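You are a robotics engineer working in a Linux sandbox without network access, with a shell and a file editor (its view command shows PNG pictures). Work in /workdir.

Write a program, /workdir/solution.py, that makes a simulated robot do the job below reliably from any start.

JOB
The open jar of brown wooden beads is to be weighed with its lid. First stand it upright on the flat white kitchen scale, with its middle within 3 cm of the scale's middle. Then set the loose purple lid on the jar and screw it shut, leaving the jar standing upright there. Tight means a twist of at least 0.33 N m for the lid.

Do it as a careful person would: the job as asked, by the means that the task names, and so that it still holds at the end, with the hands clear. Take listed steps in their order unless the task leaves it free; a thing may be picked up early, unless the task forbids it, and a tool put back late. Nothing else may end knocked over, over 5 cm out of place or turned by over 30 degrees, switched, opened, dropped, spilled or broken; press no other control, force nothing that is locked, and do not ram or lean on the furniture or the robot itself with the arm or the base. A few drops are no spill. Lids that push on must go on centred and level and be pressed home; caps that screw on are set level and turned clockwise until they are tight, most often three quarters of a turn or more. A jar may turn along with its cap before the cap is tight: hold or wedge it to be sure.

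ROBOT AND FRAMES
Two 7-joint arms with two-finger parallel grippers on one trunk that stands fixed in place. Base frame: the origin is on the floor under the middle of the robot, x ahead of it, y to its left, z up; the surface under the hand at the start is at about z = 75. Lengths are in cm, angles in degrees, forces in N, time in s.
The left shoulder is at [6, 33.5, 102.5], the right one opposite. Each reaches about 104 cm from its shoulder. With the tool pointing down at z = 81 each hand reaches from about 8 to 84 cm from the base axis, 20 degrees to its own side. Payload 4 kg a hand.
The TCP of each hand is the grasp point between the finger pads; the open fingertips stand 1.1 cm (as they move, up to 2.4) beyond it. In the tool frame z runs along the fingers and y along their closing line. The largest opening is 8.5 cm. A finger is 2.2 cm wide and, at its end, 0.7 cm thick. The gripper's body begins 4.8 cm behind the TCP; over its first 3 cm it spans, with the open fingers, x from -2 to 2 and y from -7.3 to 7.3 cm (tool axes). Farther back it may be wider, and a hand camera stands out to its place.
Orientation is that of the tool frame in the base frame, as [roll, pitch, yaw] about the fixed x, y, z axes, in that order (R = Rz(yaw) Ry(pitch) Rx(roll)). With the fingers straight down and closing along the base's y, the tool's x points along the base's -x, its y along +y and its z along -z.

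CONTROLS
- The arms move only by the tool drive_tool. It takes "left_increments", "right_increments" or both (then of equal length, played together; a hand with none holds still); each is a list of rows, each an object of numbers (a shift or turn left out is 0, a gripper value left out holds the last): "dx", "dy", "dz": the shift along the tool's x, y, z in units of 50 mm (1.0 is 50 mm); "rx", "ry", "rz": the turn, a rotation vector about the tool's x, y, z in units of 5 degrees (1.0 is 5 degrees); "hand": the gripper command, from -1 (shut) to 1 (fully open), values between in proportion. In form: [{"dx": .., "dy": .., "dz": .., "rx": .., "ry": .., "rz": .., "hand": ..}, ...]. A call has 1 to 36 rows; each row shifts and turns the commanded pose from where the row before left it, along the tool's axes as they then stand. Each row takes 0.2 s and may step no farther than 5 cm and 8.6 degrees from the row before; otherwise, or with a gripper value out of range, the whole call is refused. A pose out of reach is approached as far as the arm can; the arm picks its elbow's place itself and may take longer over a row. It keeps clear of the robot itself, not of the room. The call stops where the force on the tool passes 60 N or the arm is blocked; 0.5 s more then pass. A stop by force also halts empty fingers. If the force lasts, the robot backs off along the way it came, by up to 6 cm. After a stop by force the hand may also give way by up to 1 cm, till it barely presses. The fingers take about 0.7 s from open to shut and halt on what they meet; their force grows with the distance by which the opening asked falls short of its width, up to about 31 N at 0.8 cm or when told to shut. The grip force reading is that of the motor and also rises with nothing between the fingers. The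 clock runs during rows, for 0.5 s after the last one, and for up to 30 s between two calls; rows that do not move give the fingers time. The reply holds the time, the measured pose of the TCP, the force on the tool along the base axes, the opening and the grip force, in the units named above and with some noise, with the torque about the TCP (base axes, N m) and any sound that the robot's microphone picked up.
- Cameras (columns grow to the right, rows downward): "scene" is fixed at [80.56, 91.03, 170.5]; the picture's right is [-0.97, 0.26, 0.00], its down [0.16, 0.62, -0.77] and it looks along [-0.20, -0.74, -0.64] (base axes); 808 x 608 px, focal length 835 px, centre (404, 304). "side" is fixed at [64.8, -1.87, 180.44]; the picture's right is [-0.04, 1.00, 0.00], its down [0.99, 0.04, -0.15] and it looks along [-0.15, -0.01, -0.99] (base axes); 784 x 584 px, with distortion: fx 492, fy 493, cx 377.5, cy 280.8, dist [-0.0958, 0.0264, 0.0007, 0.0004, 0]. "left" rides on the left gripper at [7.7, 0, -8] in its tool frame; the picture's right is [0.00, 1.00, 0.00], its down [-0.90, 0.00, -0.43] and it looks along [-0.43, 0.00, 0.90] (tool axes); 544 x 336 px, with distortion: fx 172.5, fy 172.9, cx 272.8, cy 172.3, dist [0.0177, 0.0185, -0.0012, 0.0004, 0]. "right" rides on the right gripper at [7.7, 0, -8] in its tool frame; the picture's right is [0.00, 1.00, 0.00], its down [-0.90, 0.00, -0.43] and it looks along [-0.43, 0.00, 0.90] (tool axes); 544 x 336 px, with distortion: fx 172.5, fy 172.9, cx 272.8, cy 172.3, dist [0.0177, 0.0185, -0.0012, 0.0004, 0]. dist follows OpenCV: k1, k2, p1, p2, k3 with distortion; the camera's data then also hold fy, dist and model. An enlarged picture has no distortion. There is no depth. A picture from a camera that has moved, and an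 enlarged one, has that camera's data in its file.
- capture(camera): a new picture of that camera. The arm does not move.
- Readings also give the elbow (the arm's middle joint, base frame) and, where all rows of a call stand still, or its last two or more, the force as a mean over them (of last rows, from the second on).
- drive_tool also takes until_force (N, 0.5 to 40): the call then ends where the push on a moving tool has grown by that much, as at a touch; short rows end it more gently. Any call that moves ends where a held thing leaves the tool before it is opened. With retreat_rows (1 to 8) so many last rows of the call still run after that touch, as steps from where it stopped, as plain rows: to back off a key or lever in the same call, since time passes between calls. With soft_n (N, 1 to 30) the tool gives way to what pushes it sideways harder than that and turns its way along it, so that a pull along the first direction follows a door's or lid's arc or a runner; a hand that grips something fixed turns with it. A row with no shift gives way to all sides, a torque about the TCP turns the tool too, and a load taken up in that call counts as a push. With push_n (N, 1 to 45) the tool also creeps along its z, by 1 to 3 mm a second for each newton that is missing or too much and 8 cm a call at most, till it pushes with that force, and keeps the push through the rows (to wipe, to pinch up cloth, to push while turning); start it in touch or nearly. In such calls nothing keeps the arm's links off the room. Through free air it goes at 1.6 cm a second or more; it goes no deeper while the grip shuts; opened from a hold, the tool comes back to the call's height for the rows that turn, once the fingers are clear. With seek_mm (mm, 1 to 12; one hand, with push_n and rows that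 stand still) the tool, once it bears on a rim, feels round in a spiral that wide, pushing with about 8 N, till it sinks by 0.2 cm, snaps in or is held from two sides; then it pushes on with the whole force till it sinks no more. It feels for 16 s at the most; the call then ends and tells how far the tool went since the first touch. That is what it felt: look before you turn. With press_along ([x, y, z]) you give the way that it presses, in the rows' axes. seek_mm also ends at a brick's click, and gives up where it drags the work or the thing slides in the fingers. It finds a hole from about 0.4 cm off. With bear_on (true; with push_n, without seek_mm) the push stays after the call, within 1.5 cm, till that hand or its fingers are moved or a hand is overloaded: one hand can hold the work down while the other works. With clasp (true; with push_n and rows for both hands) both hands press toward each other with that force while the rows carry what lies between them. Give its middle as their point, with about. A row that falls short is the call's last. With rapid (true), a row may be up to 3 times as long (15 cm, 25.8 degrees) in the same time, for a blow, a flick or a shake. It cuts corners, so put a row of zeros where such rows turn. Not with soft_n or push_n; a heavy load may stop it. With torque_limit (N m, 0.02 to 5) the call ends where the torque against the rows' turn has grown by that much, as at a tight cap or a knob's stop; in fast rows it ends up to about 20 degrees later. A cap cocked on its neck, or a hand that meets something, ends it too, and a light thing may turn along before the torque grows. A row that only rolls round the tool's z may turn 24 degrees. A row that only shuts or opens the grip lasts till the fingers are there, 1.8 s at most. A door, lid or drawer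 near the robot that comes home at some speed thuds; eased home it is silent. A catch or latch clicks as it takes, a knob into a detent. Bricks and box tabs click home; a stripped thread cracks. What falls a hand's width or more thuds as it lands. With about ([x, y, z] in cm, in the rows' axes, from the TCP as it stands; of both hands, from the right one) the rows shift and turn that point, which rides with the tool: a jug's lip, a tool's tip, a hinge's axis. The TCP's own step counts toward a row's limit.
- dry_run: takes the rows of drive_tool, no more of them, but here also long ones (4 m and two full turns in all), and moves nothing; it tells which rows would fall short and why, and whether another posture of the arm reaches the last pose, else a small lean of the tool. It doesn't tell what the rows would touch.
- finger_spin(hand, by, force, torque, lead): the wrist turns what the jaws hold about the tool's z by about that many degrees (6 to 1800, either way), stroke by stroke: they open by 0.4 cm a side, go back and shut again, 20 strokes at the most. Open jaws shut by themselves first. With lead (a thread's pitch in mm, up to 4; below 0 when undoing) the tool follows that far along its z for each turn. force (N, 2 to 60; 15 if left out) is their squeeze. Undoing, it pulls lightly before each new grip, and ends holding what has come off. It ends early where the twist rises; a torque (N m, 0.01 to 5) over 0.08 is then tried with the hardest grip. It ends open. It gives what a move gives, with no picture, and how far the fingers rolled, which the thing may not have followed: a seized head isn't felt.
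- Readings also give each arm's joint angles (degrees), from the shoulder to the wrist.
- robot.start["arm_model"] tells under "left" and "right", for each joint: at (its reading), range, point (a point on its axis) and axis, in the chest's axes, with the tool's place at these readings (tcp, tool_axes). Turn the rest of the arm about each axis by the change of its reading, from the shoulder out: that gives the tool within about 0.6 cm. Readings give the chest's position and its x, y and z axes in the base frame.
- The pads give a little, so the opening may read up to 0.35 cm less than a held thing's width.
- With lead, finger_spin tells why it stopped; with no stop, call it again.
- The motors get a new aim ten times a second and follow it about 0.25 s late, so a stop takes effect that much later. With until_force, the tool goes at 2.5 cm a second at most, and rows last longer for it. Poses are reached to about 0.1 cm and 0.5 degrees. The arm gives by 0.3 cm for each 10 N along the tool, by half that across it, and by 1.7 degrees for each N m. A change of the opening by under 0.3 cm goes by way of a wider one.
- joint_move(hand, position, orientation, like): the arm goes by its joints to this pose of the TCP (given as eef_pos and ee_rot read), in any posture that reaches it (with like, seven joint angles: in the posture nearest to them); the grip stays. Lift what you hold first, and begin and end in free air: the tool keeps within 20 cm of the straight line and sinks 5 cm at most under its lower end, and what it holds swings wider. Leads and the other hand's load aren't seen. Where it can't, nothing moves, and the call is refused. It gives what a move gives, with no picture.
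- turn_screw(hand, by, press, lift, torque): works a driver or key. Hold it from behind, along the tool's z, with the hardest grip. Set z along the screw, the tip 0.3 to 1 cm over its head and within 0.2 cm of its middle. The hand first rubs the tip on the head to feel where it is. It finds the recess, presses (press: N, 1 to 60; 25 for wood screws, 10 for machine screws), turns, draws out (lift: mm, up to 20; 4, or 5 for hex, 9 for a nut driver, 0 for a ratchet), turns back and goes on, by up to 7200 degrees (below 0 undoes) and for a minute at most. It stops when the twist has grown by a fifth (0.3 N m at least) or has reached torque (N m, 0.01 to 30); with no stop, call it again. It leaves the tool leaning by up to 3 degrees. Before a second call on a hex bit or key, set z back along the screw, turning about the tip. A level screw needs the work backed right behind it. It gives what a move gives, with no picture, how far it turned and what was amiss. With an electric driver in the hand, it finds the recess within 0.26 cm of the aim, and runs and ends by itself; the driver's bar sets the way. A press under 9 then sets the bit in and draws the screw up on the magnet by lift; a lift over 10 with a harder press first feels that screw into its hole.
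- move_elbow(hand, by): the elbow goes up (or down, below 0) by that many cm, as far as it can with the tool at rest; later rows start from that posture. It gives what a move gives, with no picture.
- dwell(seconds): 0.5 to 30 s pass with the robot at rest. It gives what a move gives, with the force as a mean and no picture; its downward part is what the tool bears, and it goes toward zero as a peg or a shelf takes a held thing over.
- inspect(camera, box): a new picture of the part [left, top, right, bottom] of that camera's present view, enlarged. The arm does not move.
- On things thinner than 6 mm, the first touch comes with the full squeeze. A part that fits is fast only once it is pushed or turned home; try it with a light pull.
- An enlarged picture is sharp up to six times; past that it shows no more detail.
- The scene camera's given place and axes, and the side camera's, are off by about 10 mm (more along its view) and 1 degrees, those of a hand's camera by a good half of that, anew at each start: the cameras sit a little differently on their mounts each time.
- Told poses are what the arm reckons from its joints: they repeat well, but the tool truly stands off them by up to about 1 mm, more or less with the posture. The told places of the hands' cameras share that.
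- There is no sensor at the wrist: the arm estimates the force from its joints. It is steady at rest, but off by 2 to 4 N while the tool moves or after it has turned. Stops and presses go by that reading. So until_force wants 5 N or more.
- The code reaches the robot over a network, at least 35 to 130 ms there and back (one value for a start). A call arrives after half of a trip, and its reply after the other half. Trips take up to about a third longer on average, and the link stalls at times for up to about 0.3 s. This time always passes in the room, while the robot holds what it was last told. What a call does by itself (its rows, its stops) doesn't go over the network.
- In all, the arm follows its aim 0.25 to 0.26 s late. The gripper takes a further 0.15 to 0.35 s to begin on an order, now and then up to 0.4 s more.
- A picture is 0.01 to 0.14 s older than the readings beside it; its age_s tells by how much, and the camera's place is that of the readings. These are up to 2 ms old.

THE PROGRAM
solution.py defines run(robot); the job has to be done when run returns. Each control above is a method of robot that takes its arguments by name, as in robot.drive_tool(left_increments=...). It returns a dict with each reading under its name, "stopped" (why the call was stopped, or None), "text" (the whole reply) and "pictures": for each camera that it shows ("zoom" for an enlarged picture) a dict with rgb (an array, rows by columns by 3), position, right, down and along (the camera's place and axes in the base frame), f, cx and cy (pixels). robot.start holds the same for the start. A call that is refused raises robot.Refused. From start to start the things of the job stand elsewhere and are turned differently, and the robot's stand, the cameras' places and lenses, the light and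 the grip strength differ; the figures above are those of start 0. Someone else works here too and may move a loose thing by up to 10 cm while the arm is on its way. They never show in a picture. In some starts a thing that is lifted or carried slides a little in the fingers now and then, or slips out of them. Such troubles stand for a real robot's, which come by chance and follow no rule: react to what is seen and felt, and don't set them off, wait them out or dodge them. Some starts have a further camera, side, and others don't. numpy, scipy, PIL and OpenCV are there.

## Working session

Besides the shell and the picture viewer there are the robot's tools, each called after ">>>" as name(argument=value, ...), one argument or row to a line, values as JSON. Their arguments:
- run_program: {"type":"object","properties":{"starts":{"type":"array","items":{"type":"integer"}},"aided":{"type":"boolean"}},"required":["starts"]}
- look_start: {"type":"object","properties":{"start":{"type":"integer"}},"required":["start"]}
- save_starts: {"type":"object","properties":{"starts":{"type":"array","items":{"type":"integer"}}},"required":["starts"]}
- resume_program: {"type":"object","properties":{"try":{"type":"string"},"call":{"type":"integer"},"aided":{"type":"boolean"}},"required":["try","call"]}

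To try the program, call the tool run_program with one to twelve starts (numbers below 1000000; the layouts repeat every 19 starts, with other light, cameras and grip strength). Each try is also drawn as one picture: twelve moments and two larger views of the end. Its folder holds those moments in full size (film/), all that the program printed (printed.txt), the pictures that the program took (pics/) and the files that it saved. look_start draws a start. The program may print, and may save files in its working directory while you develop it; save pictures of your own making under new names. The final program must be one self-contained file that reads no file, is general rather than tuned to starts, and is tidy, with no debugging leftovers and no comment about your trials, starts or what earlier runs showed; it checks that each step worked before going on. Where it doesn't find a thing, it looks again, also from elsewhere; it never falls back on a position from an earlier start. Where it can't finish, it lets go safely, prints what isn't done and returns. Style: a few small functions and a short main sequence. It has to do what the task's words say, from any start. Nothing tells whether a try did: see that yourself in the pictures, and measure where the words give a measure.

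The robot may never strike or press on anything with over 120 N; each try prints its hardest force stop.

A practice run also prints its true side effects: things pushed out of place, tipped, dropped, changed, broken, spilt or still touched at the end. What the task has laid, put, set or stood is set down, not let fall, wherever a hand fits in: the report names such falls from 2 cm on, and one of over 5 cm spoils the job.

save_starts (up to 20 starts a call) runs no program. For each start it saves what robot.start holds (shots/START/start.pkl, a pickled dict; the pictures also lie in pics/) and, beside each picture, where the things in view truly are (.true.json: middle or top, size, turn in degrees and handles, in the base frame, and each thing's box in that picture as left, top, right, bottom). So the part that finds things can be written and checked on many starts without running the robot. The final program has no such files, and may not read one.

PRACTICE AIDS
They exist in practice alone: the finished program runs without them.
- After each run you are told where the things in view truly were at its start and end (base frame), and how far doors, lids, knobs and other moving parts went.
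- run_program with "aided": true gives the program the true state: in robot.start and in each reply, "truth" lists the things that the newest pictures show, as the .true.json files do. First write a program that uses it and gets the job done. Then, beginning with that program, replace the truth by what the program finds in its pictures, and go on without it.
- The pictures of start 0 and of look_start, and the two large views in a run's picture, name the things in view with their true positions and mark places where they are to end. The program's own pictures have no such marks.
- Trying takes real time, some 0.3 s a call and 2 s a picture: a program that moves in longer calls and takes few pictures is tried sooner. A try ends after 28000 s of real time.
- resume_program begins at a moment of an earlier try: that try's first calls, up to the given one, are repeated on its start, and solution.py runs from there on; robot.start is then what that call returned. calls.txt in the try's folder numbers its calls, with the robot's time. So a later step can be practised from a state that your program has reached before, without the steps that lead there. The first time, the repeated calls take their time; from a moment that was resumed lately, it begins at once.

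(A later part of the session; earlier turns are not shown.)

>>> run_program(
  starts=[50,54,55,56],
  aided=true,
)

```text
start 50: the program ran to its end; ended at 226 s after 274 calls; force stops 0; side effects: none; picture: runs/023_start50/film.png
truly, at the start (base frame, cm): bead jar middle [33.3, -10.1, 79.6], turned -49.0 degrees; kitchen scale middle [73.0, 11.0, 75.9], turned -86.0 degrees; winder crank middle [50.3, 29.5, 80.2], turned to 0.0 degrees (shut 0.0, open 360.0); lid middle [48.0, 5.0, 75.7], turned -90.0 degrees; winder spool middle [60.4, 29.5, 80.7], turned to 0.0 degrees (shut 0.0, open 360.0); kitchen scale tare button middle [64.8, 4.9, 76.9], slid to -0.0 (shut 0.0, open 0.2); index card middle [63.0, -10.0, 75.1], turned -85.0 degrees; left bead box latch middle [61.4, -34.2, 75.6], turned to 70.0 degrees (shut 0.0, open 70.0)
truly, at the end (base frame, cm): bead jar middle [73.6, 10.7, 81.4], turned -92.0 degrees; kitchen scale middle [73.0, 11.0, 75.9], turned -86.0 degrees; lid middle [74.2, 11.1, 86.3], turned -90.0 degrees; kitchen scale tare button middle [64.8, 4.9, 76.9], slid to -0.0 (shut 0.0, open 0.2); index card middle [63.0, -10.0, 75.1], turned -85.0 degrees; rubber stamp middle [78.0, -13.0, 78.9], turned -82.0 degrees; glue pot switch middle [89.4, -5.0, 77.0], turned to 12.0 degrees (shut 12.0, open -12.0); winder crank middle [50.3, 29.5, 80.2], turned to 0.0 degrees (shut 0.0, open 360.0); glue pot middle [96.0, -5.0, 77.8], turned -90.0 degrees; winder spool middle [60.4, 29.5, 80.7], turned to 0.0 degrees (shut 0.0, open 360.0); left bead box latch middle [61.4, -34.2, 75.6], turned to 70.0 degrees (shut 0.0, open 70.0); ink pad middle [100.0, -26.0, 75.8], turned -90.0 degrees; desk lamp middle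 [97.6, 24.0, 97.8], turned -78.0 degrees; bead box lid middle [65.7, -41.7, 76.1], turned to 184.0 degrees (shut 0.0, open 184.0)
truly, parts that move: winder crank turns from 0 (shut) to 360 (open) degrees: 0 at the start, 0 to 0 on the way, 0 at the end; winder spool turns from 0 (shut) to 360 (open) degrees: 0 at the start, 0 to 0 on the way, 0 at the end; kitchen scale tare button slides from 0 (shut) to 2 (open) mm: -0 at the start, -0 to -0 on the way, -0 at the end; left bead box latch turns from 0 (shut) to 70 (open) degrees: 70 at the start, 70 to 70 on the way, 70 at the end; right bead box latch turns from 0 (shut) to 70 (open) degrees: 70 at the start, 70 to 70 on the way, 70 at the end; bead box lid turns from 0 (shut) to 184 (open) degrees: 184 at the start, 184 to 184 on the way, 184 at the end; glue pot switch turns from 12 (shut) to -12 (open) degrees: 12 at the start, 12 to 12 on the way, 12 at the end; desk lamp switch slides from 0 (shut) to 2 (open) mm: -0 at the start, -0 to -0 on the way, -0 at the end
The jar stands 0.5 cm from the middle of the scale.
INJECT lid on rim [0.45 0.1  0.  ]
Setback: injected.
The shut jar is not where it was; looking again.
Setback: the shut jar is nowhere to be seen.
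The shut jar is not where it was; looking again.
Setback: the shut jar is nowhere to be seen.
The shut jar is not where it was; looking again.
Setback: the shut jar is nowhere to be seen.
The shut jar is not where it was; looking again.
Setback: the shut jar is nowhere to be seen.
GAVE UP

start 54: the program ran to its end; ended at 181 s after 165 calls; force stops 0; side effects: none; picture: runs/023_start54/film.png
truly, at the start (base frame, cm): bead jar middle [53.6, -18.3, 79.6], turned -87.0 degrees; kitchen scale middle [78.0, 16.0, 75.9], turned -86.0 degrees; right bead box latch middle [62.2, -38.4, 75.6], turned to 70.0 degrees (shut 0.0, open 70.0); left bead box latch middle [66.4, -29.2, 75.6], turned to 70.0 degrees (shut 0.0, open 70.0); bead box lid middle [70.7, -36.7, 76.1], turned to 184.0 degrees (shut 0.0, open 184.0); lid middle [53.0, 10.0, 75.7], turned -90.0 degrees; index card middle [68.0, -5.0, 75.1], turned -85.0 degrees; winder crank middle [55.3, 34.5, 80.2], turned to 0.0 degrees (shut 0.0, open 360.0); kitchen scale tare button middle [69.8, 9.9, 76.9], slid to -0.0 (shut 0.0, open 0.2); winder spool middle [65.4, 34.5, 80.7], turned to 0.0 degrees (shut 0.0, open 360.0)
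truly, at the end (base frame, cm): bead jar middle [75.5, 11.6, 81.4], turned -115.0 degrees; kitchen scale middle [78.0, 16.0, 75.9], turned -86.0 degrees; lid middle [79.6, 19.2, 77.5], turned 51.0 degrees; index card middle [68.0, -5.0, 75.1], turned -85.0 degrees; kitchen scale tare button middle [69.8, 9.9, 76.9], slid to -0.0 (shut 0.0, open 0.2); rubber stamp middle [83.0, -8.0, 78.9], turned -82.0 degrees; winder spool middle [65.4, 34.5, 80.7], turned to 0.0 degrees (shut 0.0, open 360.0); glue pot switch middle [94.4, 0.0, 77.0], turned to 12.0 degrees (shut 12.0, open -12.0); winder crank middle [55.3, 34.5, 80.2], turned to 0.0 degrees (shut 0.0, open 360.0); desk lamp middle [102.6, 29.0, 97.8], turned -78.0 degrees; left bead box latch middle [66.4, -29.2, 75.6], turned to 70.0 degrees (shut 0.0, open 70.0); glue pot middle [101.0, 0.0, 77.8], turned -90.0 degrees; bead box lid middle [70.7, -36.7, 76.1], turned to 184.0 degrees (shut 0.0, open 184.0); ink pad middle [105.0, -21.0, 75.8], turned -90.0 degrees; right bead box latch middle [62.2, -38.4, 75.6], turned to 70.0 degrees (shut 0.0, open 70.0)
truly, parts that move: right bead box latch turns from 0 (shut) to 70 (open) degrees: 70 at the start, 70 to 70 on the way, 70 at the end; left bead box latch turns from 0 (shut) to 70 (open) degrees: 70 at the start, 70 to 70 on the way, 70 at the end; bead box lid turns from 0 (shut) to 184 (open) degrees: 184 at the start, 184 to 184 on the way, 184 at the end; winder crank turns from 0 (shut) to 360 (open) degrees: 0 at the start, 0 to 0 on the way, 0 at the end; kitchen scale tare button slides from 0 (shut) to 2 (open) mm: -0 at the start, -0 to -0 on the way, -0 at the end; winder spool turns from 0 (shut) to 360 (open) degrees: 0 at the start, 0 to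 0 on the way, 0 at the end; glue pot switch turns from 12 (shut) to -12 (open) degrees: 12 at the start, 12 to 12 on the way, 12 at the end; desk lamp switch slides from 0 (shut) to 2 (open) mm: -0 at the start, -0 to -0 on the way, -0 at the end
The jar stands 0.3 cm from the middle of the scale.
INJECT lid on rim [-0.07  0.49  0.  ]
Setback: injected.
Setback: the lid is not in the hand.
The lid is not where it was; looking again.
Setback: the left hand did not get to its place: out of reach.
The lid is not where it was; looking again.
Setback: the left hand did not get to its place: out of reach.
The lid is not where it was; looking again.
Setback: the left hand did not get to its place: out of reach.
GAVE UP

start 55: the program ran to its end; ended at 235 s after 268 calls; force stops 0; side effects: none; picture: runs/023_start55/film.png
truly, at the start (base frame, cm): bead jar middle [56.7, -16.8, 79.6], turned -121.0 degrees; kitchen scale middle [78.0, 16.0, 75.9], turned -86.0 degrees; left bead box latch middle [66.4, -29.2, 75.6], turned to 70.0 degrees (shut 0.0, open 70.0); right bead box latch middle [62.2, -38.4, 75.6], turned to 70.0 degrees (shut 0.0, open 70.0); winder crank middle [55.3, 34.5, 80.2], turned to 0.0 degrees (shut 0.0, open 360.0); lid middle [53.0, 10.0, 75.7], turned -90.0 degrees; index card middle [68.0, -5.0, 75.1], turned -85.0 degrees; bead box lid middle [70.7, -36.7, 76.1], turned to 184.0 degrees (shut 0.0, open 184.0); winder spool middle [65.4, 34.5, 80.7], turned to 0.0 degrees (shut 0.0, open 360.0)
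truly, at the end (base frame, cm): bead jar middle [77.9, 16.4, 81.4], turned -121.0 degrees; kitchen scale middle [78.0, 16.0, 75.9], turned -86.0 degrees; lid middle [78.2, 15.8, 86.3], turned -95.0 degrees; kitchen scale tare button middle [69.8, 9.9, 76.9], slid to -0.0 (shut 0.0, open 0.2); index card middle [68.0, -5.0, 75.1], turned -85.0 degrees; rubber stamp middle [83.0, -8.0, 78.9], turned -82.0 degrees; glue pot switch middle [94.4, 0.0, 77.0], turned to 12.0 degrees (shut 12.0, open -12.0); winder crank middle [55.3, 34.5, 80.2], turned to 0.0 degrees (shut 0.0, open 360.0); winder spool middle [65.4, 34.5, 80.7], turned to 0.0 degrees (shut 0.0, open 360.0); glue pot middle [101.0, 0.0, 77.8], turned -90.0 degrees; left bead box latch middle [66.4, -29.2, 75.6], turned to 70.0 degrees (shut 0.0, open 70.0); desk lamp middle [102.6, 29.0, 97.8], turned -78.0 degrees; ink pad middle [105.0, -21.0, 75.8], turned -90.0 degrees
truly, parts that move: left bead box latch turns from 0 (shut) to 70 (open) degrees: 70 at the start, 70 to 70 on the way, 70 at the end; right bead box latch turns from 0 (shut) to 70 (open) degrees: 70 at the start, 70 to 70 on the way, 70 at the end; winder crank turns from 0 (shut) to 360 (open) degrees: 0 at the start, 0 to 0 on the way, 0 at the end; bead box lid turns from 0 (shut) to 184 (open) degrees: 184 at the start, 184 to 184 on the way, 184 at the end; winder spool turns from 0 (shut) to 360 (open) degrees: 0 at the start, 0 to 0 on the way, 0 at the end; kitchen scale tare button slides from 0 (shut) to 2 (open) mm: -0 at the start, -0 to -0 on the way, -0 at the end; glue pot switch turns from 12 (shut) to -12 (open) degrees: 12 at the start, 12 to 12 on the way, 12 at the end; desk lamp switch slides from 0 (shut) to 2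 (open) mm: -0 at the start, -0 to -0 on the way, -0 at the end
The jar stands 0.2 cm from the middle of the scale.
INJECT lid on rim [ 0.14 -0.42  0.  ]
Setback: injected.
The shut jar is not where it was; looking again.
Setback: the shut jar is nowhere to be seen.
The shut jar is not where it was; looking again.
Setback: the shut jar is nowhere to be seen.
The shut jar is not where it was; looking again.
Setback: the shut jar is nowhere to be seen.
The shut jar is not where it was; looking again.
Setback: the shut jar is nowhere to be seen.
GAVE UP

start 56: the program ran to its end; ended at 787 s after 504 calls; force stops 0; side effects: none; picture: runs/023_start56/film.png
truly, at the start (base frame, cm): bead jar middle [56.9, -3.9, 79.6], turned -31.0 degrees; kitchen scale middle [83.0, 11.0, 75.9], turned -86.0 degrees; winder crank middle [60.3, 29.5, 80.2], turned to 0.0 degrees (shut 0.0, open 360.0); left bead box latch middle [71.4, -34.2, 75.6], turned to 70.0 degrees (shut 0.0, open 70.0); right bead box latch middle [67.2, -43.4, 75.6], turned to 70.0 degrees (shut 0.0, open 70.0); index card middle [73.0, -10.0, 75.1], turned -85.0 degrees; lid middle [58.0, 5.0, 75.7], turned -90.0 degrees; winder spool middle [70.4, 29.5, 80.7], turned to 0.0 degrees (shut 0.0, open 360.0); bead box lid middle [75.7, -41.7, 76.1], turned to 184.0 degrees (shut 0.0, open 184.0)
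truly, at the end (base frame, cm): bead jar middle [82.9, 11.7, 81.4], turned -49.0 degrees; kitchen scale middle [83.0, 11.0, 75.9], turned -86.0 degrees; index card middle [73.0, -10.0, 75.1], turned -85.0 degrees; kitchen scale tare button middle [74.8, 4.9, 76.9], slid to -0.0 (shut 0.0, open 0.2); lid middle [82.9, 11.7, 85.7], turned 5.0 degrees; rubber stamp middle [88.0, -13.0, 78.9], turned -82.0 degrees; winder crank middle [60.3, 29.5, 80.2], turned to 0.0 degrees (shut 0.0, open 360.0); winder spool middle [70.4, 29.5, 80.7], turned to 0.0 degrees (shut 0.0, open 360.0); glue pot switch middle [99.4, -5.0, 77.0], turned to 12.0 degrees (shut 12.0, open -12.0); left bead box latch middle [71.4, -34.2, 75.6], turned to 70.0 degrees (shut 0.0, open 70.0); glue pot middle [106.0, -5.0, 77.8], turned -90.0 degrees; bead box lid middle [75.7, -41.7, 76.1], turned to 184.0 degrees (shut 0.0, open 184.0); right bead box latch middle [67.2, -43.4, 75.6], turned to 70.0 degrees (shut 0.0, open 70.0); ink pad middle [110.0, -26.0, 75.8], turned -90.0 degrees
truly, parts that move: winder crank turns from 0 (shut) to 360 (open) degrees: 0 at the start, 0 to 0 on the way, 0 at the end; left bead box latch turns from 0 (shut) to 70 (open) degrees: 70 at the start, 70 to 70 on the way, 70 at the end; right bead box latch turns from 0 (shut) to 70 (open) degrees: 70 at the start, 70 to 70 on the way, 70 at the end; winder spool turns from 0 (shut) to 360 (open) degrees: 0 at the start, 0 to 0 on the way, 0 at the end; bead box lid turns from 0 (shut) to 184 (open) degrees: 184 at the start, 184 to 184 on the way, 184 at the end; kitchen scale tare button slides from 0 (shut) to 2 (open) mm: -0 at the start, -0 to -0 on the way, -0 at the end; glue pot switch turns from 12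 (shut) to -12 (open) degrees: 12 at the start, 12 to 12 on the way, 12 at the end; desk lamp switch slides from 0 (shut) to 2 (open) mm: -0 at the start, -0 to -0 on the way, -0 at the end
The jar stands 0.4 cm from the middle of the scale.
INJECT lid on rim [-0.2  -0.42  0.  ]
Setback: injected.
Setback: the lid is not in the hand.
The lid is not where it was; looking again.
The fingers do not get down beside the lid; drawing it out.
The lid lies askew or upside down; taking it back to the free table.
The lid lies upside down; turning it over.
The jar is not where it was; looking again.
Setback: the jar has been moved.
The jar stands 0.3 cm from the middle of the scale.
The lid stopped after 270 degrees, at 0.59 N m.
Setback: the lid bound too early to be on straight.
The lid stopped after 225 degrees, at 0.82 N m.
Done: the shut jar stands 0.7 cm from the middle of the scale.
```

```bash
cd /workdir; for s in 50 54 55 56; do echo == $s; grep -A26 'INJECT' runs/023_start$s/trace.txt | cut -c1-200 | tail -22; done
```

```text
== 50
    look44 left lid guess [74.11 10.89 87.97] -> [74.11 10.87 87.96] q0.94 tilt 0.0 TRUE [74.1 10.8 88.1] tilt 0
   # grip [-0.22 -0.03  1.21]
      t118 l [73.63 11.05 89.05] az -21.9 lean 35.0 w 5.76 0.0 F [1.0, 1.7, -0.4] q [-3, 48, -36, 84, 55, 27, -37]  
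      t119 l [73.63 11.05 89.05] az -21.9 lean 35.0 w 7.07 0.0 F [0.8, 1.7, -0.6] q [-3, 48, -36, 84, 55, 27, -37]  
Setback: injected.
      t120 l [73.63 11.04 89.05] az -21.9 lean 35.0 w 7.07 0.1 F [0.7, 1.4, -0.7] q [-3, 48, -36, 84, 55, 27, -37]  
      t121 l [73.68 11.08 96.04] az -21.8 lean 35.0 w 7.07 0.0 F [0.4, 1.7, 0.2] q [-6, 45, -43, 79, 48, 36, -29]  
      t122 l [73.68 11.07 95.99] az -21.9 lean 35.0 w 7.07 0.1 F [0.6, 1.5, -0.3] q [-6, 45, -43, 79, 48, 36, -29]  
      t123 l [73.15 10.9  91.02] az -22.3 lean 34.9 w 7.07 0.1 F [1.2, 1.8, -1.1] q [-4, 47, -38, 84, 52, 28, -34]  
    look45 left lid guess [73.69 10.76 87.44] -> [74.24 10.99 86.97] q0.69 tilt 0.0 TRUE [74.2 11.1 85.7] tilt 24
      t126 l [ 73.17  10.88 102.01] az -22.3 lean 34.8 w 7.07 0.1 F [-0.6, 0.8, -0.8] q [-8, 42, -48, 74, 44, 44, -24]  
      t127 r [68.37 -0.74 93.91] az 65.0 lean 80.1 w 8.51 0.1 F [-0.6, 0.8, -1.6] q [9, 55, 6, 96, 66, -71, -29]  
    look46 right shut jar guess [73.69 10.76 86.37] -> [77.49 19.1  80.86] q0.31 tilt 0.0 TRUE [73.6  10.7  86.45] tilt 0
The shut jar is not where it was; looking again.
    look47 right shut jar guess [75.5  13.25 85.55] -> [77.58 19.38 80.64] q0.30 tilt 0.0 TRUE [73.6  10.7  86.45] tilt 0
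    look48 right shut jar guess [66.   17.25 85.55] -> [66.17 27.8  75.92] q0.57 tilt 0.0 TRUE [73.6  10.7  86.45] tilt 0
    look49 right shut jar guess [85.5  -4.   85.55] -> [85.78 -3.98 86.  ] q0.14 tilt 0.0 TRUE [73.6  10.7  86.45] tilt 0
    look50 left shut jar guess [74.25 11.   85.55] -> [74.23 10.97 87.82] q0.52 tilt 0.0 TRUE [73.6  10.7  86.45] tilt 0
    look51 left shut jar guess [ 91.75 -16.25  85.55] -> [ 95.09 -26.09  79.25] q0.28 tilt 0.0 TRUE [73.6  10.7  86.45] tilt 0
    look52 left shut jar guess [ 91.75 -20.25  85.55] -> [ 94.99 -25.85  79.45] q0.28 tilt 0.0 TRUE [73.6  10.7  86.45] tilt 0
    look53 side shut jar guess [74.75 12.   85.55] -> [74.59 12.41 83.7 ] q0.21 tilt 0.0 TRUE [73.6  10.7  86.45] tilt 0
    look54 side shut jar guess [ 69.75 -56.25  85.55] -> [ 70.24 -67.47  62.79] q0.13 tilt 0.0 TRUE [73.6  10.7  86.45] tilt 0
== 54
    look43 left lid guess [78.31 16.71 87.75] -> [78.34 16.69 87.74] q0.98 tilt 0.0 TRUE [78.2 16.6 88. ] tilt 0
   # grip [-0.32 -0.08  1.4 ]
      t115 l [77.82 16.85 89.08] az -21.8 lean 35.0 w 5.84 0.0 F [0.0, 1.2, -0.4] q [-5, 49, -27, 78, 30, 24, -10]  
      t116 l [77.82 16.85 89.09] az -21.8 lean 35.0 w 7.04 0.0 F [-0.5, 1.0, -0.6] q [-5, 49, -27, 78, 30, 24, -10]  
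Setback: injected.
      t117 l [77.82 16.85 89.09] az -21.8 lean 35.0 w 7.04 0.1 F [-0.3, 0.9, -0.3] q [-5, 49, -27, 78, 30, 24, -10]  
      t118 l [77.82 16.89 95.96] az -21.8 lean 35.0 w 7.04 0.0 F [-1.4, 1.3, 1.4] q [-6, 45, -31, 73, 27, 34, -6]  
      t119 l [77.82 16.89 95.88] az -21.8 lean 35.0 w 7.04 0.0 F [-1.4, 0.7, 1.8] q [-6, 45, -31, 73, 27, 34, -6]  
      t120 l [77.85 16.39 90.97] az -21.9 lean 35.1 w 7.04 0.1 F [0.0, 0.4, 0.0] q [-5, 48, -29, 76, 31, 27, -10]  
    look44 left lid guess [78.35 16.24 87.34] -> [78.38 16.71 87.27] q0.66 tilt 0.0 TRUE [78.2 16.8 86. ] tilt 25
      t121 l [77.89 16.96 88.35] az -22.3 lean 34.9 w 7.04 0.0 F [1.1, 1.3, 0.7] q [-5, 50, -28, 78, 31, 24, -10]  
      t123 l [77.99 16.96 88.38] az -22.3 lean 35.0 w 1.52 37.0 F [-1.0, 0.9, 1.6] q [-5, 50, -28, 78, 32, 24, -10]  
    look45 left lid guess [78.38 16.71 87.27] -> [78.54 16.5  84.95] q0.20 tilt 0.0 TRUE [78.6 16.7 82.9] tilt 88
Setback: the lid is not in the hand.
      t125 l [77.99 16.96 88.37] az -22.3 lean 35.0 w 6.99 0.1 F [-1.2, 0.9, 1.5] q [-5, 50, -28, 78, 32, 24, -10]  
      t127 l [78.01 17.02 96.01] az -22.3 lean 35.0 w 6.99 0.1 F [-0.5, 1.2, 0.5] q [-7, 45, -32, 72, 28, 34, -6]  
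      t128 l [77.99 17.01 95.98] az -22.3 lean 35.0 w 6.99 0.0 F [-0.6, 0.9, 0.8] q [-7, 45, -32, 72, 28, 34, -6]  
      t129 l [77.78 16.4  90.98] az -21.9 lean 35.0 w 6.99 0.1 F [-0.6, 1.6, 0.6] q [-5, 48, -28, 76, 29, 27, -9]  
    look46 left lid guess [78.35 16.24 87.34] -> [79.49 19.25 87.99] q0.08 tilt 0.0 TRUE [79.6 19.2 78.3] tilt 180
      t130 l [77.9  16.41 93.97] az -21.8 lean 35.0 w 6.99 0.0 F [-1.0, 0.1, -0.4] q [-6, 46, -30, 74, 28, 31, -8]  
      t133 l [52.58 10.29 91.48] az -22.3 lean 35.1 w 6.99 0.1 F [0.0, 0.5, -0.2] q [31, 21, 4, 122, 32, 3, -36]  
    look47 left lid guess [53.15 10.08 76.33] ->  TRUE [79.6 19.2 78.3] tilt 180
== 55
    look41 left lid guess [78.23 16.15 87.78] -> [78.22 16.18 87.7 ] q1.00 tilt 0.0 TRUE [78.1 15.9 88. ] tilt 0
   # grip [-0.42 -0.18  1.32]
      t118 l [77.78 16.22 89.01] az -22.0 lean 34.8 w 5.83 0.0 F [1.0, 0.0, -0.8] q [-5, 50, -29, 77, 32, 25, -12]  
      t120 l [77.78 16.22 89.02] az -22.0 lean 34.8 w 7.04 0.1 F [1.1, 0.3, -0.8] q [-5, 50, -29, 77, 32, 25, -12]  
Setback: injected.
      t120 l [77.78 16.22 89.02] az -22.0 lean 34.8 w 7.04 0.2 F [1.0, 0.2, -0.7] q [-5, 50, -29, 77, 32, 25, -12]  
      t122 l [77.77 16.21 95.99] az -22.0 lean 34.8 w 7.04 0.1 F [0.8, 1.7, -0.1] q [-6, 45, -33, 72, 29, 35, -8]  
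      t123 l [77.76 16.2  95.97] az -22.0 lean 34.8 w 7.04 0.1 F [1.2, 1.7, 0.1] q [-6, 45, -33, 72, 29, 35, -8]  
      t124 l [77.56 16.8  90.86] az -22.0 lean 35.1 w 7.04 0.1 F [1.4, -0.5, -0.2] q [-6, 48, -30, 77, 33, 27, -12]  
    look42 left lid guess [78.06 16.61 87.31] -> [78.34 16.12 86.76] q0.78 tilt 0.0 TRUE [78.2 15.8 85.7] tilt 24
      t127 l [ 77.56  16.79 102.11] az -22.0 lean 35.0 w 7.04 0.1 F [1.5, 1.6, 0.7] q [-8, 42, -36, 67, 27, 43, -6]  
      t128 r [72.69  5.12 93.9 ] az 65.1 lean 80.0 w 8.51 0.0 F [1.8, -0.1, -1.8] q [22, 60, 20, 85, 58, -72, -41]  
    look43 right shut jar guess [78.06 16.61 86.24] -> [78.93 17.44 85.88] q0.43 tilt 0.0 TRUE [77.9  16.4  86.45] tilt 0
The shut jar is not where it was; looking again.
    look44 right shut jar guess [79.5  18.5  85.55] -> [78.91 17.38 85.93] q0.41 tilt 0.0 TRUE [77.9  16.4  86.45] tilt 0
    look45 right shut jar guess [70.5  22.25 85.55] -> [69.98 24.38 83.26] q0.22 tilt 0.0 TRUE [77.9  16.4  86.45] tilt 0
    look46 right shut jar guess [90.5   2.   85.55] -> [91.7   1.31 84.56] q0.16 tilt 0.0 TRUE [77.9  16.4  86.45] tilt 0
    look47 left shut jar guess [78.25 16.25 85.55] -> [78.34 16.17 87.87] q0.54 tilt 0.0 TRUE [77.9  16.4  86.45] tilt 0
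    look48 left shut jar guess [ 96.5  -11.    85.55] -> [100.34 -21.21  78.88] q0.24 tilt 0.0 TRUE [77.9  16.4  86.45] tilt 0
    look49 left shut jar guess [ 96.5  -15.    85.55] -> [100.49 -21.51  78.62] q0.31 tilt 0.0 TRUE [77.9  16.4  86.45] tilt 0
    look50 side shut jar guess [78.75 16.5  85.55] -> [78.72 17.12 83.61] q0.64 tilt 0.0 TRUE [77.9  16.4  86.45] tilt 0
    look51 side shut jar guess [72.5  45.25 85.55] -> [71.73 52.13 75.69] q0.00 tilt 0.0 TRUE [77.9  16.4  86.45] tilt 0
== 56
    look49 left lid guess [82.87 10.62 87.75] -> [82.89 10.62 87.74] q1.00 tilt 0.0 TRUE [83.  10.6 88.1] tilt 0
   # grip [-0.25 -0.04  1.5 ]
      t124 l [82.28 10.83 89.12] az -22.2 lean 34.8 w 5.88 0.0 F [-0.3, -0.7, -2.0] q [7, 54, -17, 62, 15, 31, -1]  
      t125 l [82.28 10.83 89.12] az -22.2 lean 34.8 w 7.07 0.1 F [-0.2, -0.5, -1.9] q [7, 54, -17, 62, 15, 31, -1]  
Setback: injected.
      t126 l [82.28 10.83 89.12] az -22.2 lean 34.8 w 7.07 0.1 F [-0.2, -0.6, -1.9] q [7, 54, -17, 62, 15, 31, -1]  
      t128 l [82.3  10.78 96.03] az -22.2 lean 34.8 w 7.07 0.1 F [0.8, -0.7, -1.7] q [6, 50, -19, 57, 16, 40, -1]  
      t129 l [82.29 10.78 95.98] az -22.2 lean 34.8 w 7.07 0.0 F [0.8, -0.6, -1.5] q [6, 51, -19, 57, 16, 40, -1]  
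      t130 l [82.53 11.13 90.76] az -21.7 lean 34.8 w 7.07 0.1 F [0.3, -0.4, -0.6] q [7, 53, -17, 61, 16, 33, -2]  
    look50 left lid guess [83.08 10.98 87.25] -> [82.88 10.56 87.12] q0.61 tilt 0.0 TRUE [82.8 10.4 85.6] tilt 25
      t131 l [82.39 10.84 88.22] az -22.2 lean 35.2 w 7.03 0.2 F [0.0, 0.0, -1.0] q [7, 55, -17, 63, 17, 29, -2]  
      t133 l [82.57 10.53 89.3 ] az -22.4 lean 36.1 w 3.11 29.4 F [-0.4, -1.6, 6.3] q [6, 54, -18, 63, 16, 29, -2]  
    look51 left lid guess [82.88 10.56 87.12] -> [82.72  9.46 86.77] q0.49 tilt 0.0 TRUE [82.8  9.5 85.5] tilt 36
Setback: the lid is not in the hand.
      t135 l [82.57 10.53 89.28] az -22.4 lean 36.1 w 6.99 0.0 F [-0.4, 0.8, -1.3] q [6, 54, -18, 63, 16, 29, -2]  
      t137 l [82.53 10.73 95.05] az -22.4 lean 35.2 w 6.99 0.1 F [0.7, 0.3, -0.8] q [7, 51, -18, 58, 15, 38, -1]  
      t138 l [82.57 10.56 95.98] az -21.9 lean 35.9 w 6.99 0.1 F [-0.2, -0.2, -1.7] q [7, 50, -18, 57, 15, 38, -1]  
      t139 l [82.57 10.56 95.98] az -21.9 lean 35.9 w 6.99 0.1 F [-0.3, -0.3, -1.3] q [7, 50, -18, 57, 15, 38, -1]  
      t140 l [82.61 11.12 90.81] az -22.4 lean 35.3 w 6.99 0.0 F [-0.7, 0.2, -1.4] q [6, 53, -18, 61, 16, 32, -1]  
    look52 left lid guess [83.08 10.98 87.25] -> [81.49  7.85 86.44] q0.17 tilt 0.0 TRUE [81.4  5.3 78.3] tilt 180
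      t142 l [82.6  11.13 94.  ] az -22.4 lean 35.3 w 6.99 0.1 F [0.7, -0.8, -1.7] q [6, 52, -18, 59, 15, 37, 0]  
      t145 l [57.44  5.2  91.31] az -21.9 lean 35.1 w 6.99 0.0 F [0.7, 0.8, -1.8] q [35, 28, 6, 110, 18, 8, -26]  
```

```bash
cd /workdir; for d in runs/01[3-7]_* runs/02[0-3]_*; do if grep -qE 'lid slipped|tilted in the|lid did not go' $d/trace.txt 2>/dev/null && ! grep -q INJECT $d/trace.txt; then echo "== $d"; grep -E '# touch|# grip|# gap|^Setback|^The lid|look.* left lid' $d/trace.txt | cut -c1-150 | awk '/# touch/{p=1} p' | head -24; fi; done
```

```text
== runs/014_start14
   # touch [-0.02 -0.1  -0.51]
    look35 left lid guess [52.91  5.19 76.39] -> [52.85  5.08 76.37] q0.93 tilt 0.0 TRUE [53.   4.9 76.5] tilt 0
    look36 left lid guess [52.98  5.08 88.92] -> [52.94  5.07 88.89] q0.93 tilt 0.0 TRUE [53.1  4.9 89.1] tilt 0
   # grip [-0.31  0.08  1.26]
    look37 left lid guess [71.   14.1  88.84] -> [71.02 14.08 88.87] q0.97 tilt 0.0 TRUE [71.2 13.9 89. ] tilt 0
   # grip [-0.28  0.08  1.25]
    look43 left lid guess [77.83 11.35 88.78] -> [77.83 11.35 88.78] q0.97 tilt 0.0 TRUE [78.  11.2 88.9] tilt 0
   # grip [-0.28  0.08  1.25]
    look44 left lid guess [77.87 11.39 87.47] -> [77.87 11.39 87.47] q0.97 tilt 0.0 TRUE [78.1 11.2 87.6] tilt 0
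   # gap [0.01 0.02 2.86] [0.01 0.02 2.86]
The lid did not go over the neck; aiming again.
    look45 left lid guess [77.83 11.43 88.93] -> [77.8  11.46 88.9 ] q0.98 tilt 0.0 TRUE [78.  11.3 89. ] tilt 0
   # grip [-0.33  0.07  1.26]
    look46 left lid guess [70.95 14.17 89.03] -> [70.99 14.16 89.1 ] q0.96 tilt 0.0 TRUE [71.2 14.  89.2] tilt 0
   # grip [-0.26  0.07  1.22]
    look48 left lid guess [77.81 11.31 88.7 ] -> [77.79 11.31 88.66] q0.98 tilt 0.0 TRUE [78.  11.1 88.8] tilt 0
   # grip [-0.3   0.08  1.25]
    look49 left lid guess [77.93 11.42 87.44] -> [77.94 11.41 87.46] q1.00 tilt 0.0 TRUE [78.1 11.2 87.6] tilt 0
   # gap [0.08 0.04 2.85] [0.07 0.05 2.83]
The lid did not go over the neck; aiming again.
    look50 left lid guess [77.87 11.39 88.92] -> [77.86 11.39 88.92] q1.00 tilt 0.0 TRUE [78.1 11.2 89.1] tilt 0
   # grip [-0.3   0.07  1.24]
    look51 left lid guess [70.92 14.29 88.97] -> [70.96 14.28 89.01] q0.96 tilt 0.0 TRUE [71.1 14.1 89.1] tilt 0
   # grip [-0.25  0.07  1.23]
== runs/014_start5
   # touch [ 0.05 -0.05 -0.44]
    look35 left lid guess [57.93 10.02 76.24] -> [57.92  9.99 76.25] q1.00 tilt 0.0 TRUE [58.   9.9 76.5] tilt 0
    look36 left lid guess [57.87  9.94 88.64] -> [57.78  9.95 88.53] q1.00 tilt 0.0 TRUE [57.9  9.9 88.9] tilt 0
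   # grip [-0.47  0.04  1.31]
    look37 left lid guess [76.39 18.51 88.57] -> [76.31 18.6  88.58] q0.98 tilt 0.0 TRUE [76.4 18.6 88.9] tilt 1
   # grip [-0.56 -0.01  1.24]
    look43 left lid guess [83.26 15.86 88.57] -> [83.25 15.78 88.61] q0.96 tilt 0.0 TRUE [83.4 15.8 88.9] tilt 1
   # grip [-0.52  0.06  1.22]
    look44 left lid guess [83.3  15.82 87.17] -> [83.33 15.84 87.17] q0.96 tilt 0.0 TRUE [83.4 15.9 87.5] tilt 1
   # gap [ 0.03 -0.01  2.8 ] [-0.   -0.03  2.79]
The lid did not go over the neck; aiming again.
    look45 left lid guess [83.33 15.83 88.71] -> [83.32 15.85 88.7 ] q1.00 tilt 0.0 TRUE [83.5 15.9 89. ] tilt 1
   # grip [-0.53  0.05  1.22]
    look46 left lid guess [76.33 18.56 88.78] -> [76.33 18.58 88.75] q0.98 tilt 0.0 TRUE [76.4 18.6 89.1] tilt 1
   # grip [-0.56  0.03  1.23]
    look48 left lid guess [83.35 15.84 88.47] -> [83.38 15.83 88.55] q0.97 tilt 0.0 TRUE [83.5 15.9 88.8] tilt 1
   # grip [-0.48  0.03  1.19]
    look49 left lid guess [83.24 15.84 86.47] -> [83.24 15.81 86.43] q0.99 tilt 0.0 TRUE [83.3 15.9 86.8] tilt 0
   # gap [-0.07 -0.01  2.04] [-0.07  0.02  2.07]
The lid stopped after 279 degrees, at 0.76 N m.
```

```bash
cd /workdir; for d in runs/0[01][0-9]_* runs/02[0-3]_*; do if [ -f $d/trace.txt ]; then n=$(grep -cE '^Setback' $d/trace.txt); i=$(grep -c INJECT $d/trace.txt); if [ $n -gt 0 ]; then echo "$d inj=$i: $(grep -E '^Setback|^INJECT' $d/trace.txt | cut -c1-60 | uniq -c | head -5 | tr '\n' ';' | tr -s ' ')"; fi; fi; done | cut -c1-260
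```

```text
runs/013_start6 inj=0:  2 Setback: the jar slid down onto the table.;
runs/014_start10 inj=0:  1 Setback: the left hand did not get to its place: stopped in ;
runs/014_start14 inj=0:  1 Setback: the lid does not go over the neck.;
runs/014_start9 inj=0:  1 Setback: the jar slid down onto the table.;
runs/015_start40 inj=0:  1 Setback: the jar slid down onto the table.;
runs/015_start42 inj=0:  1 Setback: the jar does not stand in the middle of the scale.; 11 Setback: the place is out of the right hand's reach.;
runs/015_start43 inj=0:  1 Setback: the jar slid down onto the table.;
runs/015_start44 inj=0:  1 Setback: the jar slid down onto the table.;
runs/015_start45 inj=0:  2 Setback: the jar slid down onto the table.;
runs/016_start1 inj=1:  1 INJECT at 1.8 (wanted 2.5), row 0 of 4; 1 Setback: the jar slid down onto the table.;
runs/016_start11 inj=1:  1 INJECT at 3.6 (wanted 4.4), row 1 of 4; 1 Setback: the jar slid down onto the table.;
runs/016_start16 inj=1:  1 INJECT at 1.9 (wanted 2.6), row 3 of 5; 1 Setback: the jar does not stand in the middle of the scale.;
runs/016_start2 inj=1:  1 INJECT at 4.5 (wanted 5.0), row 2 of 4; 1 Setback: the jar slid down onto the table.;
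runs/016_start6 inj=1:  1 INJECT at 1.7 (wanted 1.7), row 1 of 4; 1 Setback: the jar slid down onto the table.;
runs/016_start8 inj=1:  1 INJECT at 2.1 (wanted 2.2), row 3 of 5; 1 Setback: the jar does not stand in the middle of the scale.;
runs/017_start1 inj=1:  1 INJECT at 26.2, row 4 of 12 [64.75 13.55 90.12]; 1 Setback: the left hand did not get to its place: injected.;
runs/017_start11 inj=1:  1 INJECT at 34.8, row 1 of 8 [65.69 19.06 90.09]; 1 Setback: the left hand did not get to its place: injected.; 1 Setback: the left hand did not get to its place: out of reac; 7 Setback: the left hand did not get to its place: stopped 
runs/017_start13 inj=1:  1 INJECT at 25.7, row 4 of 12 [59.25 3.37 90.09]; 1 Setback: the left hand did not get to its place: injected.; 11 Setback: the lid is nowhere to be seen.;
runs/017_start15 inj=1:  2 Setback: the jar slid down onto the table.; 1 Setback: the left hand did not get to its place: stopped in ; 1 INJECT at 25.2, row 2 of 5 [61.55 5.7 79.09]; 1 Setback: the left hand did not get to its place: injected.; 3 Setback: the 
runs/017_start16 inj=1:  1 INJECT at 26.9, row 4 of 11 [60.42 14.1 90.01]; 1 Setback: the left hand did not get to its place: injected.; 1 Setback: the fingers did not get down beside the lid.; 1 Setback: the lid does not go over the neck.; 2 Setback: the fing
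runs/017_start17 inj=1:  1 INJECT at 24.0, row 2 of 12 [59.9 13.79 90.19]; 1 Setback: the left hand did not get to its place: injected.;
runs/017_start18 inj=1:  1 INJECT at 30.2, row 8 of 12 [64.54 8.67 89.98]; 1 Setback: the left hand did not get to its place: injected.; 2 Setback: the lid does not go over the neck.; 1 Setback: the fingers did not get down beside the lid.; 1 Setback: the lid 
runs/017_start41 inj=1:  1 INJECT at 27.4, row 5 of 12 [54.74 3.69 90.15]; 1 Setback: the left hand did not get to its place: injected.; 11 Setback: the fingers did not get down beside the lid.;
runs/017_start8 inj=1:  1 INJECT at 24.7, row 2 of 11 [60.46 8.91 90.11]; 1 Setback: the left hand did not get to its place: injected.;
runs/018_start0 inj=1:  1 Setback: the jar slid down onto the table.; 1 INJECT flip;
runs/019_start1 inj=1:  1 INJECT at 27.5, row 3 of 9 [76.18 16.11 80.56]; 1 Setback: the left hand did not get to its place: injected.;
runs/019_start10 inj=1:  1 INJECT at 40.2, row 4 of 8 [71.03 18.73 90.11]; 1 Setback: the left hand did not get to its place: injected.; 2 Setback: the left hand did not get to its place: stopped in ; 1 Setback: the lid does not go over the neck.;
runs/019_start13 inj=1:  1 INJECT at 27.1, row 3 of 9 [70.96 6.13 80.59]; 1 Setback: the left hand did not get to its place: injected.;
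runs/019_start3 inj=1:  2 Setback: the jar slid down onto the table.; 1 INJECT at 27.6, row 4 of 10 [65.5 7.22 80.56]; 1 Setback: the left hand did not get to its place: injected.;
runs/019_start4 inj=1:  1 INJECT at 41.2, row 5 of 8 [75.79 18.79 90.17]; 1 Setback: the left hand did not get to its place: injected.; 6 Setback: the left hand did not get to its place: stopped in ;
runs/019_start42 inj=1:  1 INJECT at 36.2, row 0 of 8 [75.85 18.88 90.11]; 1 Setback: the left hand did not get to its place: injected.; 6 Setback: the fingers did not get down beside the lid.;
runs/019_start5 inj=1:  1 INJECT at 42.2, row 6 of 8 [75.72 18.76 90. ]; 1 Setback: the left hand did not get to its place: injected.; 1 Setback: the left hand did not get to its place: stopped in ; 2 Setback: the fingers did not get down beside the lid.; 2 Se
runs/019_start7 inj=1:  1 INJECT at 23.6, row 0 of 10 [71.27 11.18 80.37]; 1 Setback: the left hand did not get to its place: injected.;
runs/019_start8 inj=1:  1 INJECT at 25.9, row 2 of 10 [71.41 11.25 80.35]; 1 Setback: the left hand did not get to its place: injected.;
runs/019_start9 inj=1:  1 Setback: the left hand did not get to its place: stopped in ; 1 INJECT at 30.0, row 3 of 13 [58.48 7.23 80.54]; 1 Setback: the left hand did not get to its place: injected.;
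runs/020_start10 inj=1:  1 Setback: the jar slid down onto the table.; 1 INJECT at 39.9, row 4 of 8 [71.23 18.77 90.18]; 1 Setback: the left hand did not get to its place: injected.; 2 Setback: the left hand did not get to its place: stopped in ;
runs/020_start12 inj=1:  1 INJECT at 36.9, row 1 of 8 [65.88 14.13 90.2 ]; 1 Setback: the left hand did not get to its place: injected.;
runs/020_start15 inj=1:  1 Setback: the jar slid down onto the table.; 1 INJECT at 35.8, row 0 of 8 [75.55 9.12 90.15]; 1 Setback: the left hand did not get to its place: injected.; 1 Setback: the lid is not in the hand.;
runs/020_start4 inj=1:  1 INJECT at 40.1, row 4 of 8 [75.87 19.03 90.15]; 1 Setback: the left hand did not get to its place: injected.;
runs/020_start42 inj=1:  2 Setback: the jar slid down onto the table.; 1 INJECT at 38.0, row 2 of 8 [75.65 19.01 90.13]; 1 Setback: the left hand did not get to its place: injected.;
runs/020_start5 inj=1:  1 INJECT at 42.2, row 6 of 8 [75.85 18.86 90.02]; 1 Setback: the left hand did not get to its place: injected.; 1 Setback: the left hand did not get to its place: stopped in ;
runs/020_start6 inj=1:  1 INJECT at 31.7, row 5 of 8 [56.05 12.56 90.1 ]; 1 Setback: the left hand did not get to its place: injected.; 1 Setback: the left hand did not get to its place: stopped in ;
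runs/021_start13 inj=1:  1 INJECT at 1.1 off the scale; 1 Setback: the left hand did not get to its place: injected.;
runs/021_start14 inj=1:  1 INJECT at 2.0 off the scale; 1 Setback: the left hand did not get to its place: injected.;
runs/021_start16 inj=1:  1 INJECT at 1.2 off the scale; 1 Setback: the left hand did not get to its place: injected.;
runs/021_start17 inj=1:  1 INJECT at 1.0 off the scale; 1 Setback: the left hand did not get to its place: injected.;
runs/021_start18 inj=1:  1 INJECT at 1.5 off the scale; 1 Setback: the left hand did not get to its place: injected.;
runs/021_start2 inj=1:  1 INJECT at 2.4 off the scale; 1 Setback: the left hand did not get to its place: injected.;
runs/021_start7 inj=1:  1 INJECT at 0.8 off the scale; 1 Setback: the left hand did not get to its place: injected.;
runs/022_start50 inj=2:  1 INJECT jar belief [-3.48 4.55 0. ]; 1 Setback: the jar is not where it was.; 1 INJECT lid belief [-8.28 -0.46 0. ]; 1 Setback: the lid bound too early to be on straight.; 10 Setback: the shut jar could not be approached.;
runs/022_start51 inj=2:  1 INJECT jar belief [-8.75 -3.25 0. ]; 1 Setback: the jar is not where it was.; 1 Setback: the jar slid down onto the table.; 1 INJECT lid belief [-4.98 -3.79 0. ]; 1 Setback: the lid bound too early to be on straight.;
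runs/022_start52 inj=2:  1 INJECT jar belief [ 5.47 -6.91 0. ]; 1 Setback: the jar is not where it was.; 1 INJECT lid belief [-4.11 -3.87 0. ]; 1 Setback: the lid bound too early to be on straight.; 10 Setback: the shut jar could not be approached.;
runs/022_start53 inj=2:  1 INJECT jar belief [-0.03 -8.57 0. ]; 1 Setback: the jar is not where it was.; 1 INJECT lid belief [-4.01 -8.32 0. ]; 1 Setback: the lid bound too early to be on straight.; 10 Setback: the shut jar could not be approached.;
runs/023_start50 inj=1:  1 INJECT lid on rim [0.45 0.1 0. ]; 1 Setback: injected.; 4 Setback: the shut jar is nowhere to be seen.;
runs/023_start54 inj=1:  1 INJECT lid on rim [-0.07 0.49 0. ]; 1 Setback: injected.; 1 Setback: the lid is not in the hand.; 3 Setback: the left hand did not get to its place: out of reac;
runs/023_start55 inj=1:  1 INJECT lid on rim [ 0.14 -0.42 0. ]; 1 Setback: injected.; 4 Setback: the shut jar is nowhere to be seen.;
runs/023_start56 inj=1:  1 INJECT lid on rim [-0.2 -0.42 0. ]; 1 Setback: injected.; 1 Setback: the lid is not in the hand.; 1 Setback: the jar has been moved.; 1 Setback: the lid bound too early to be on straight.;
```

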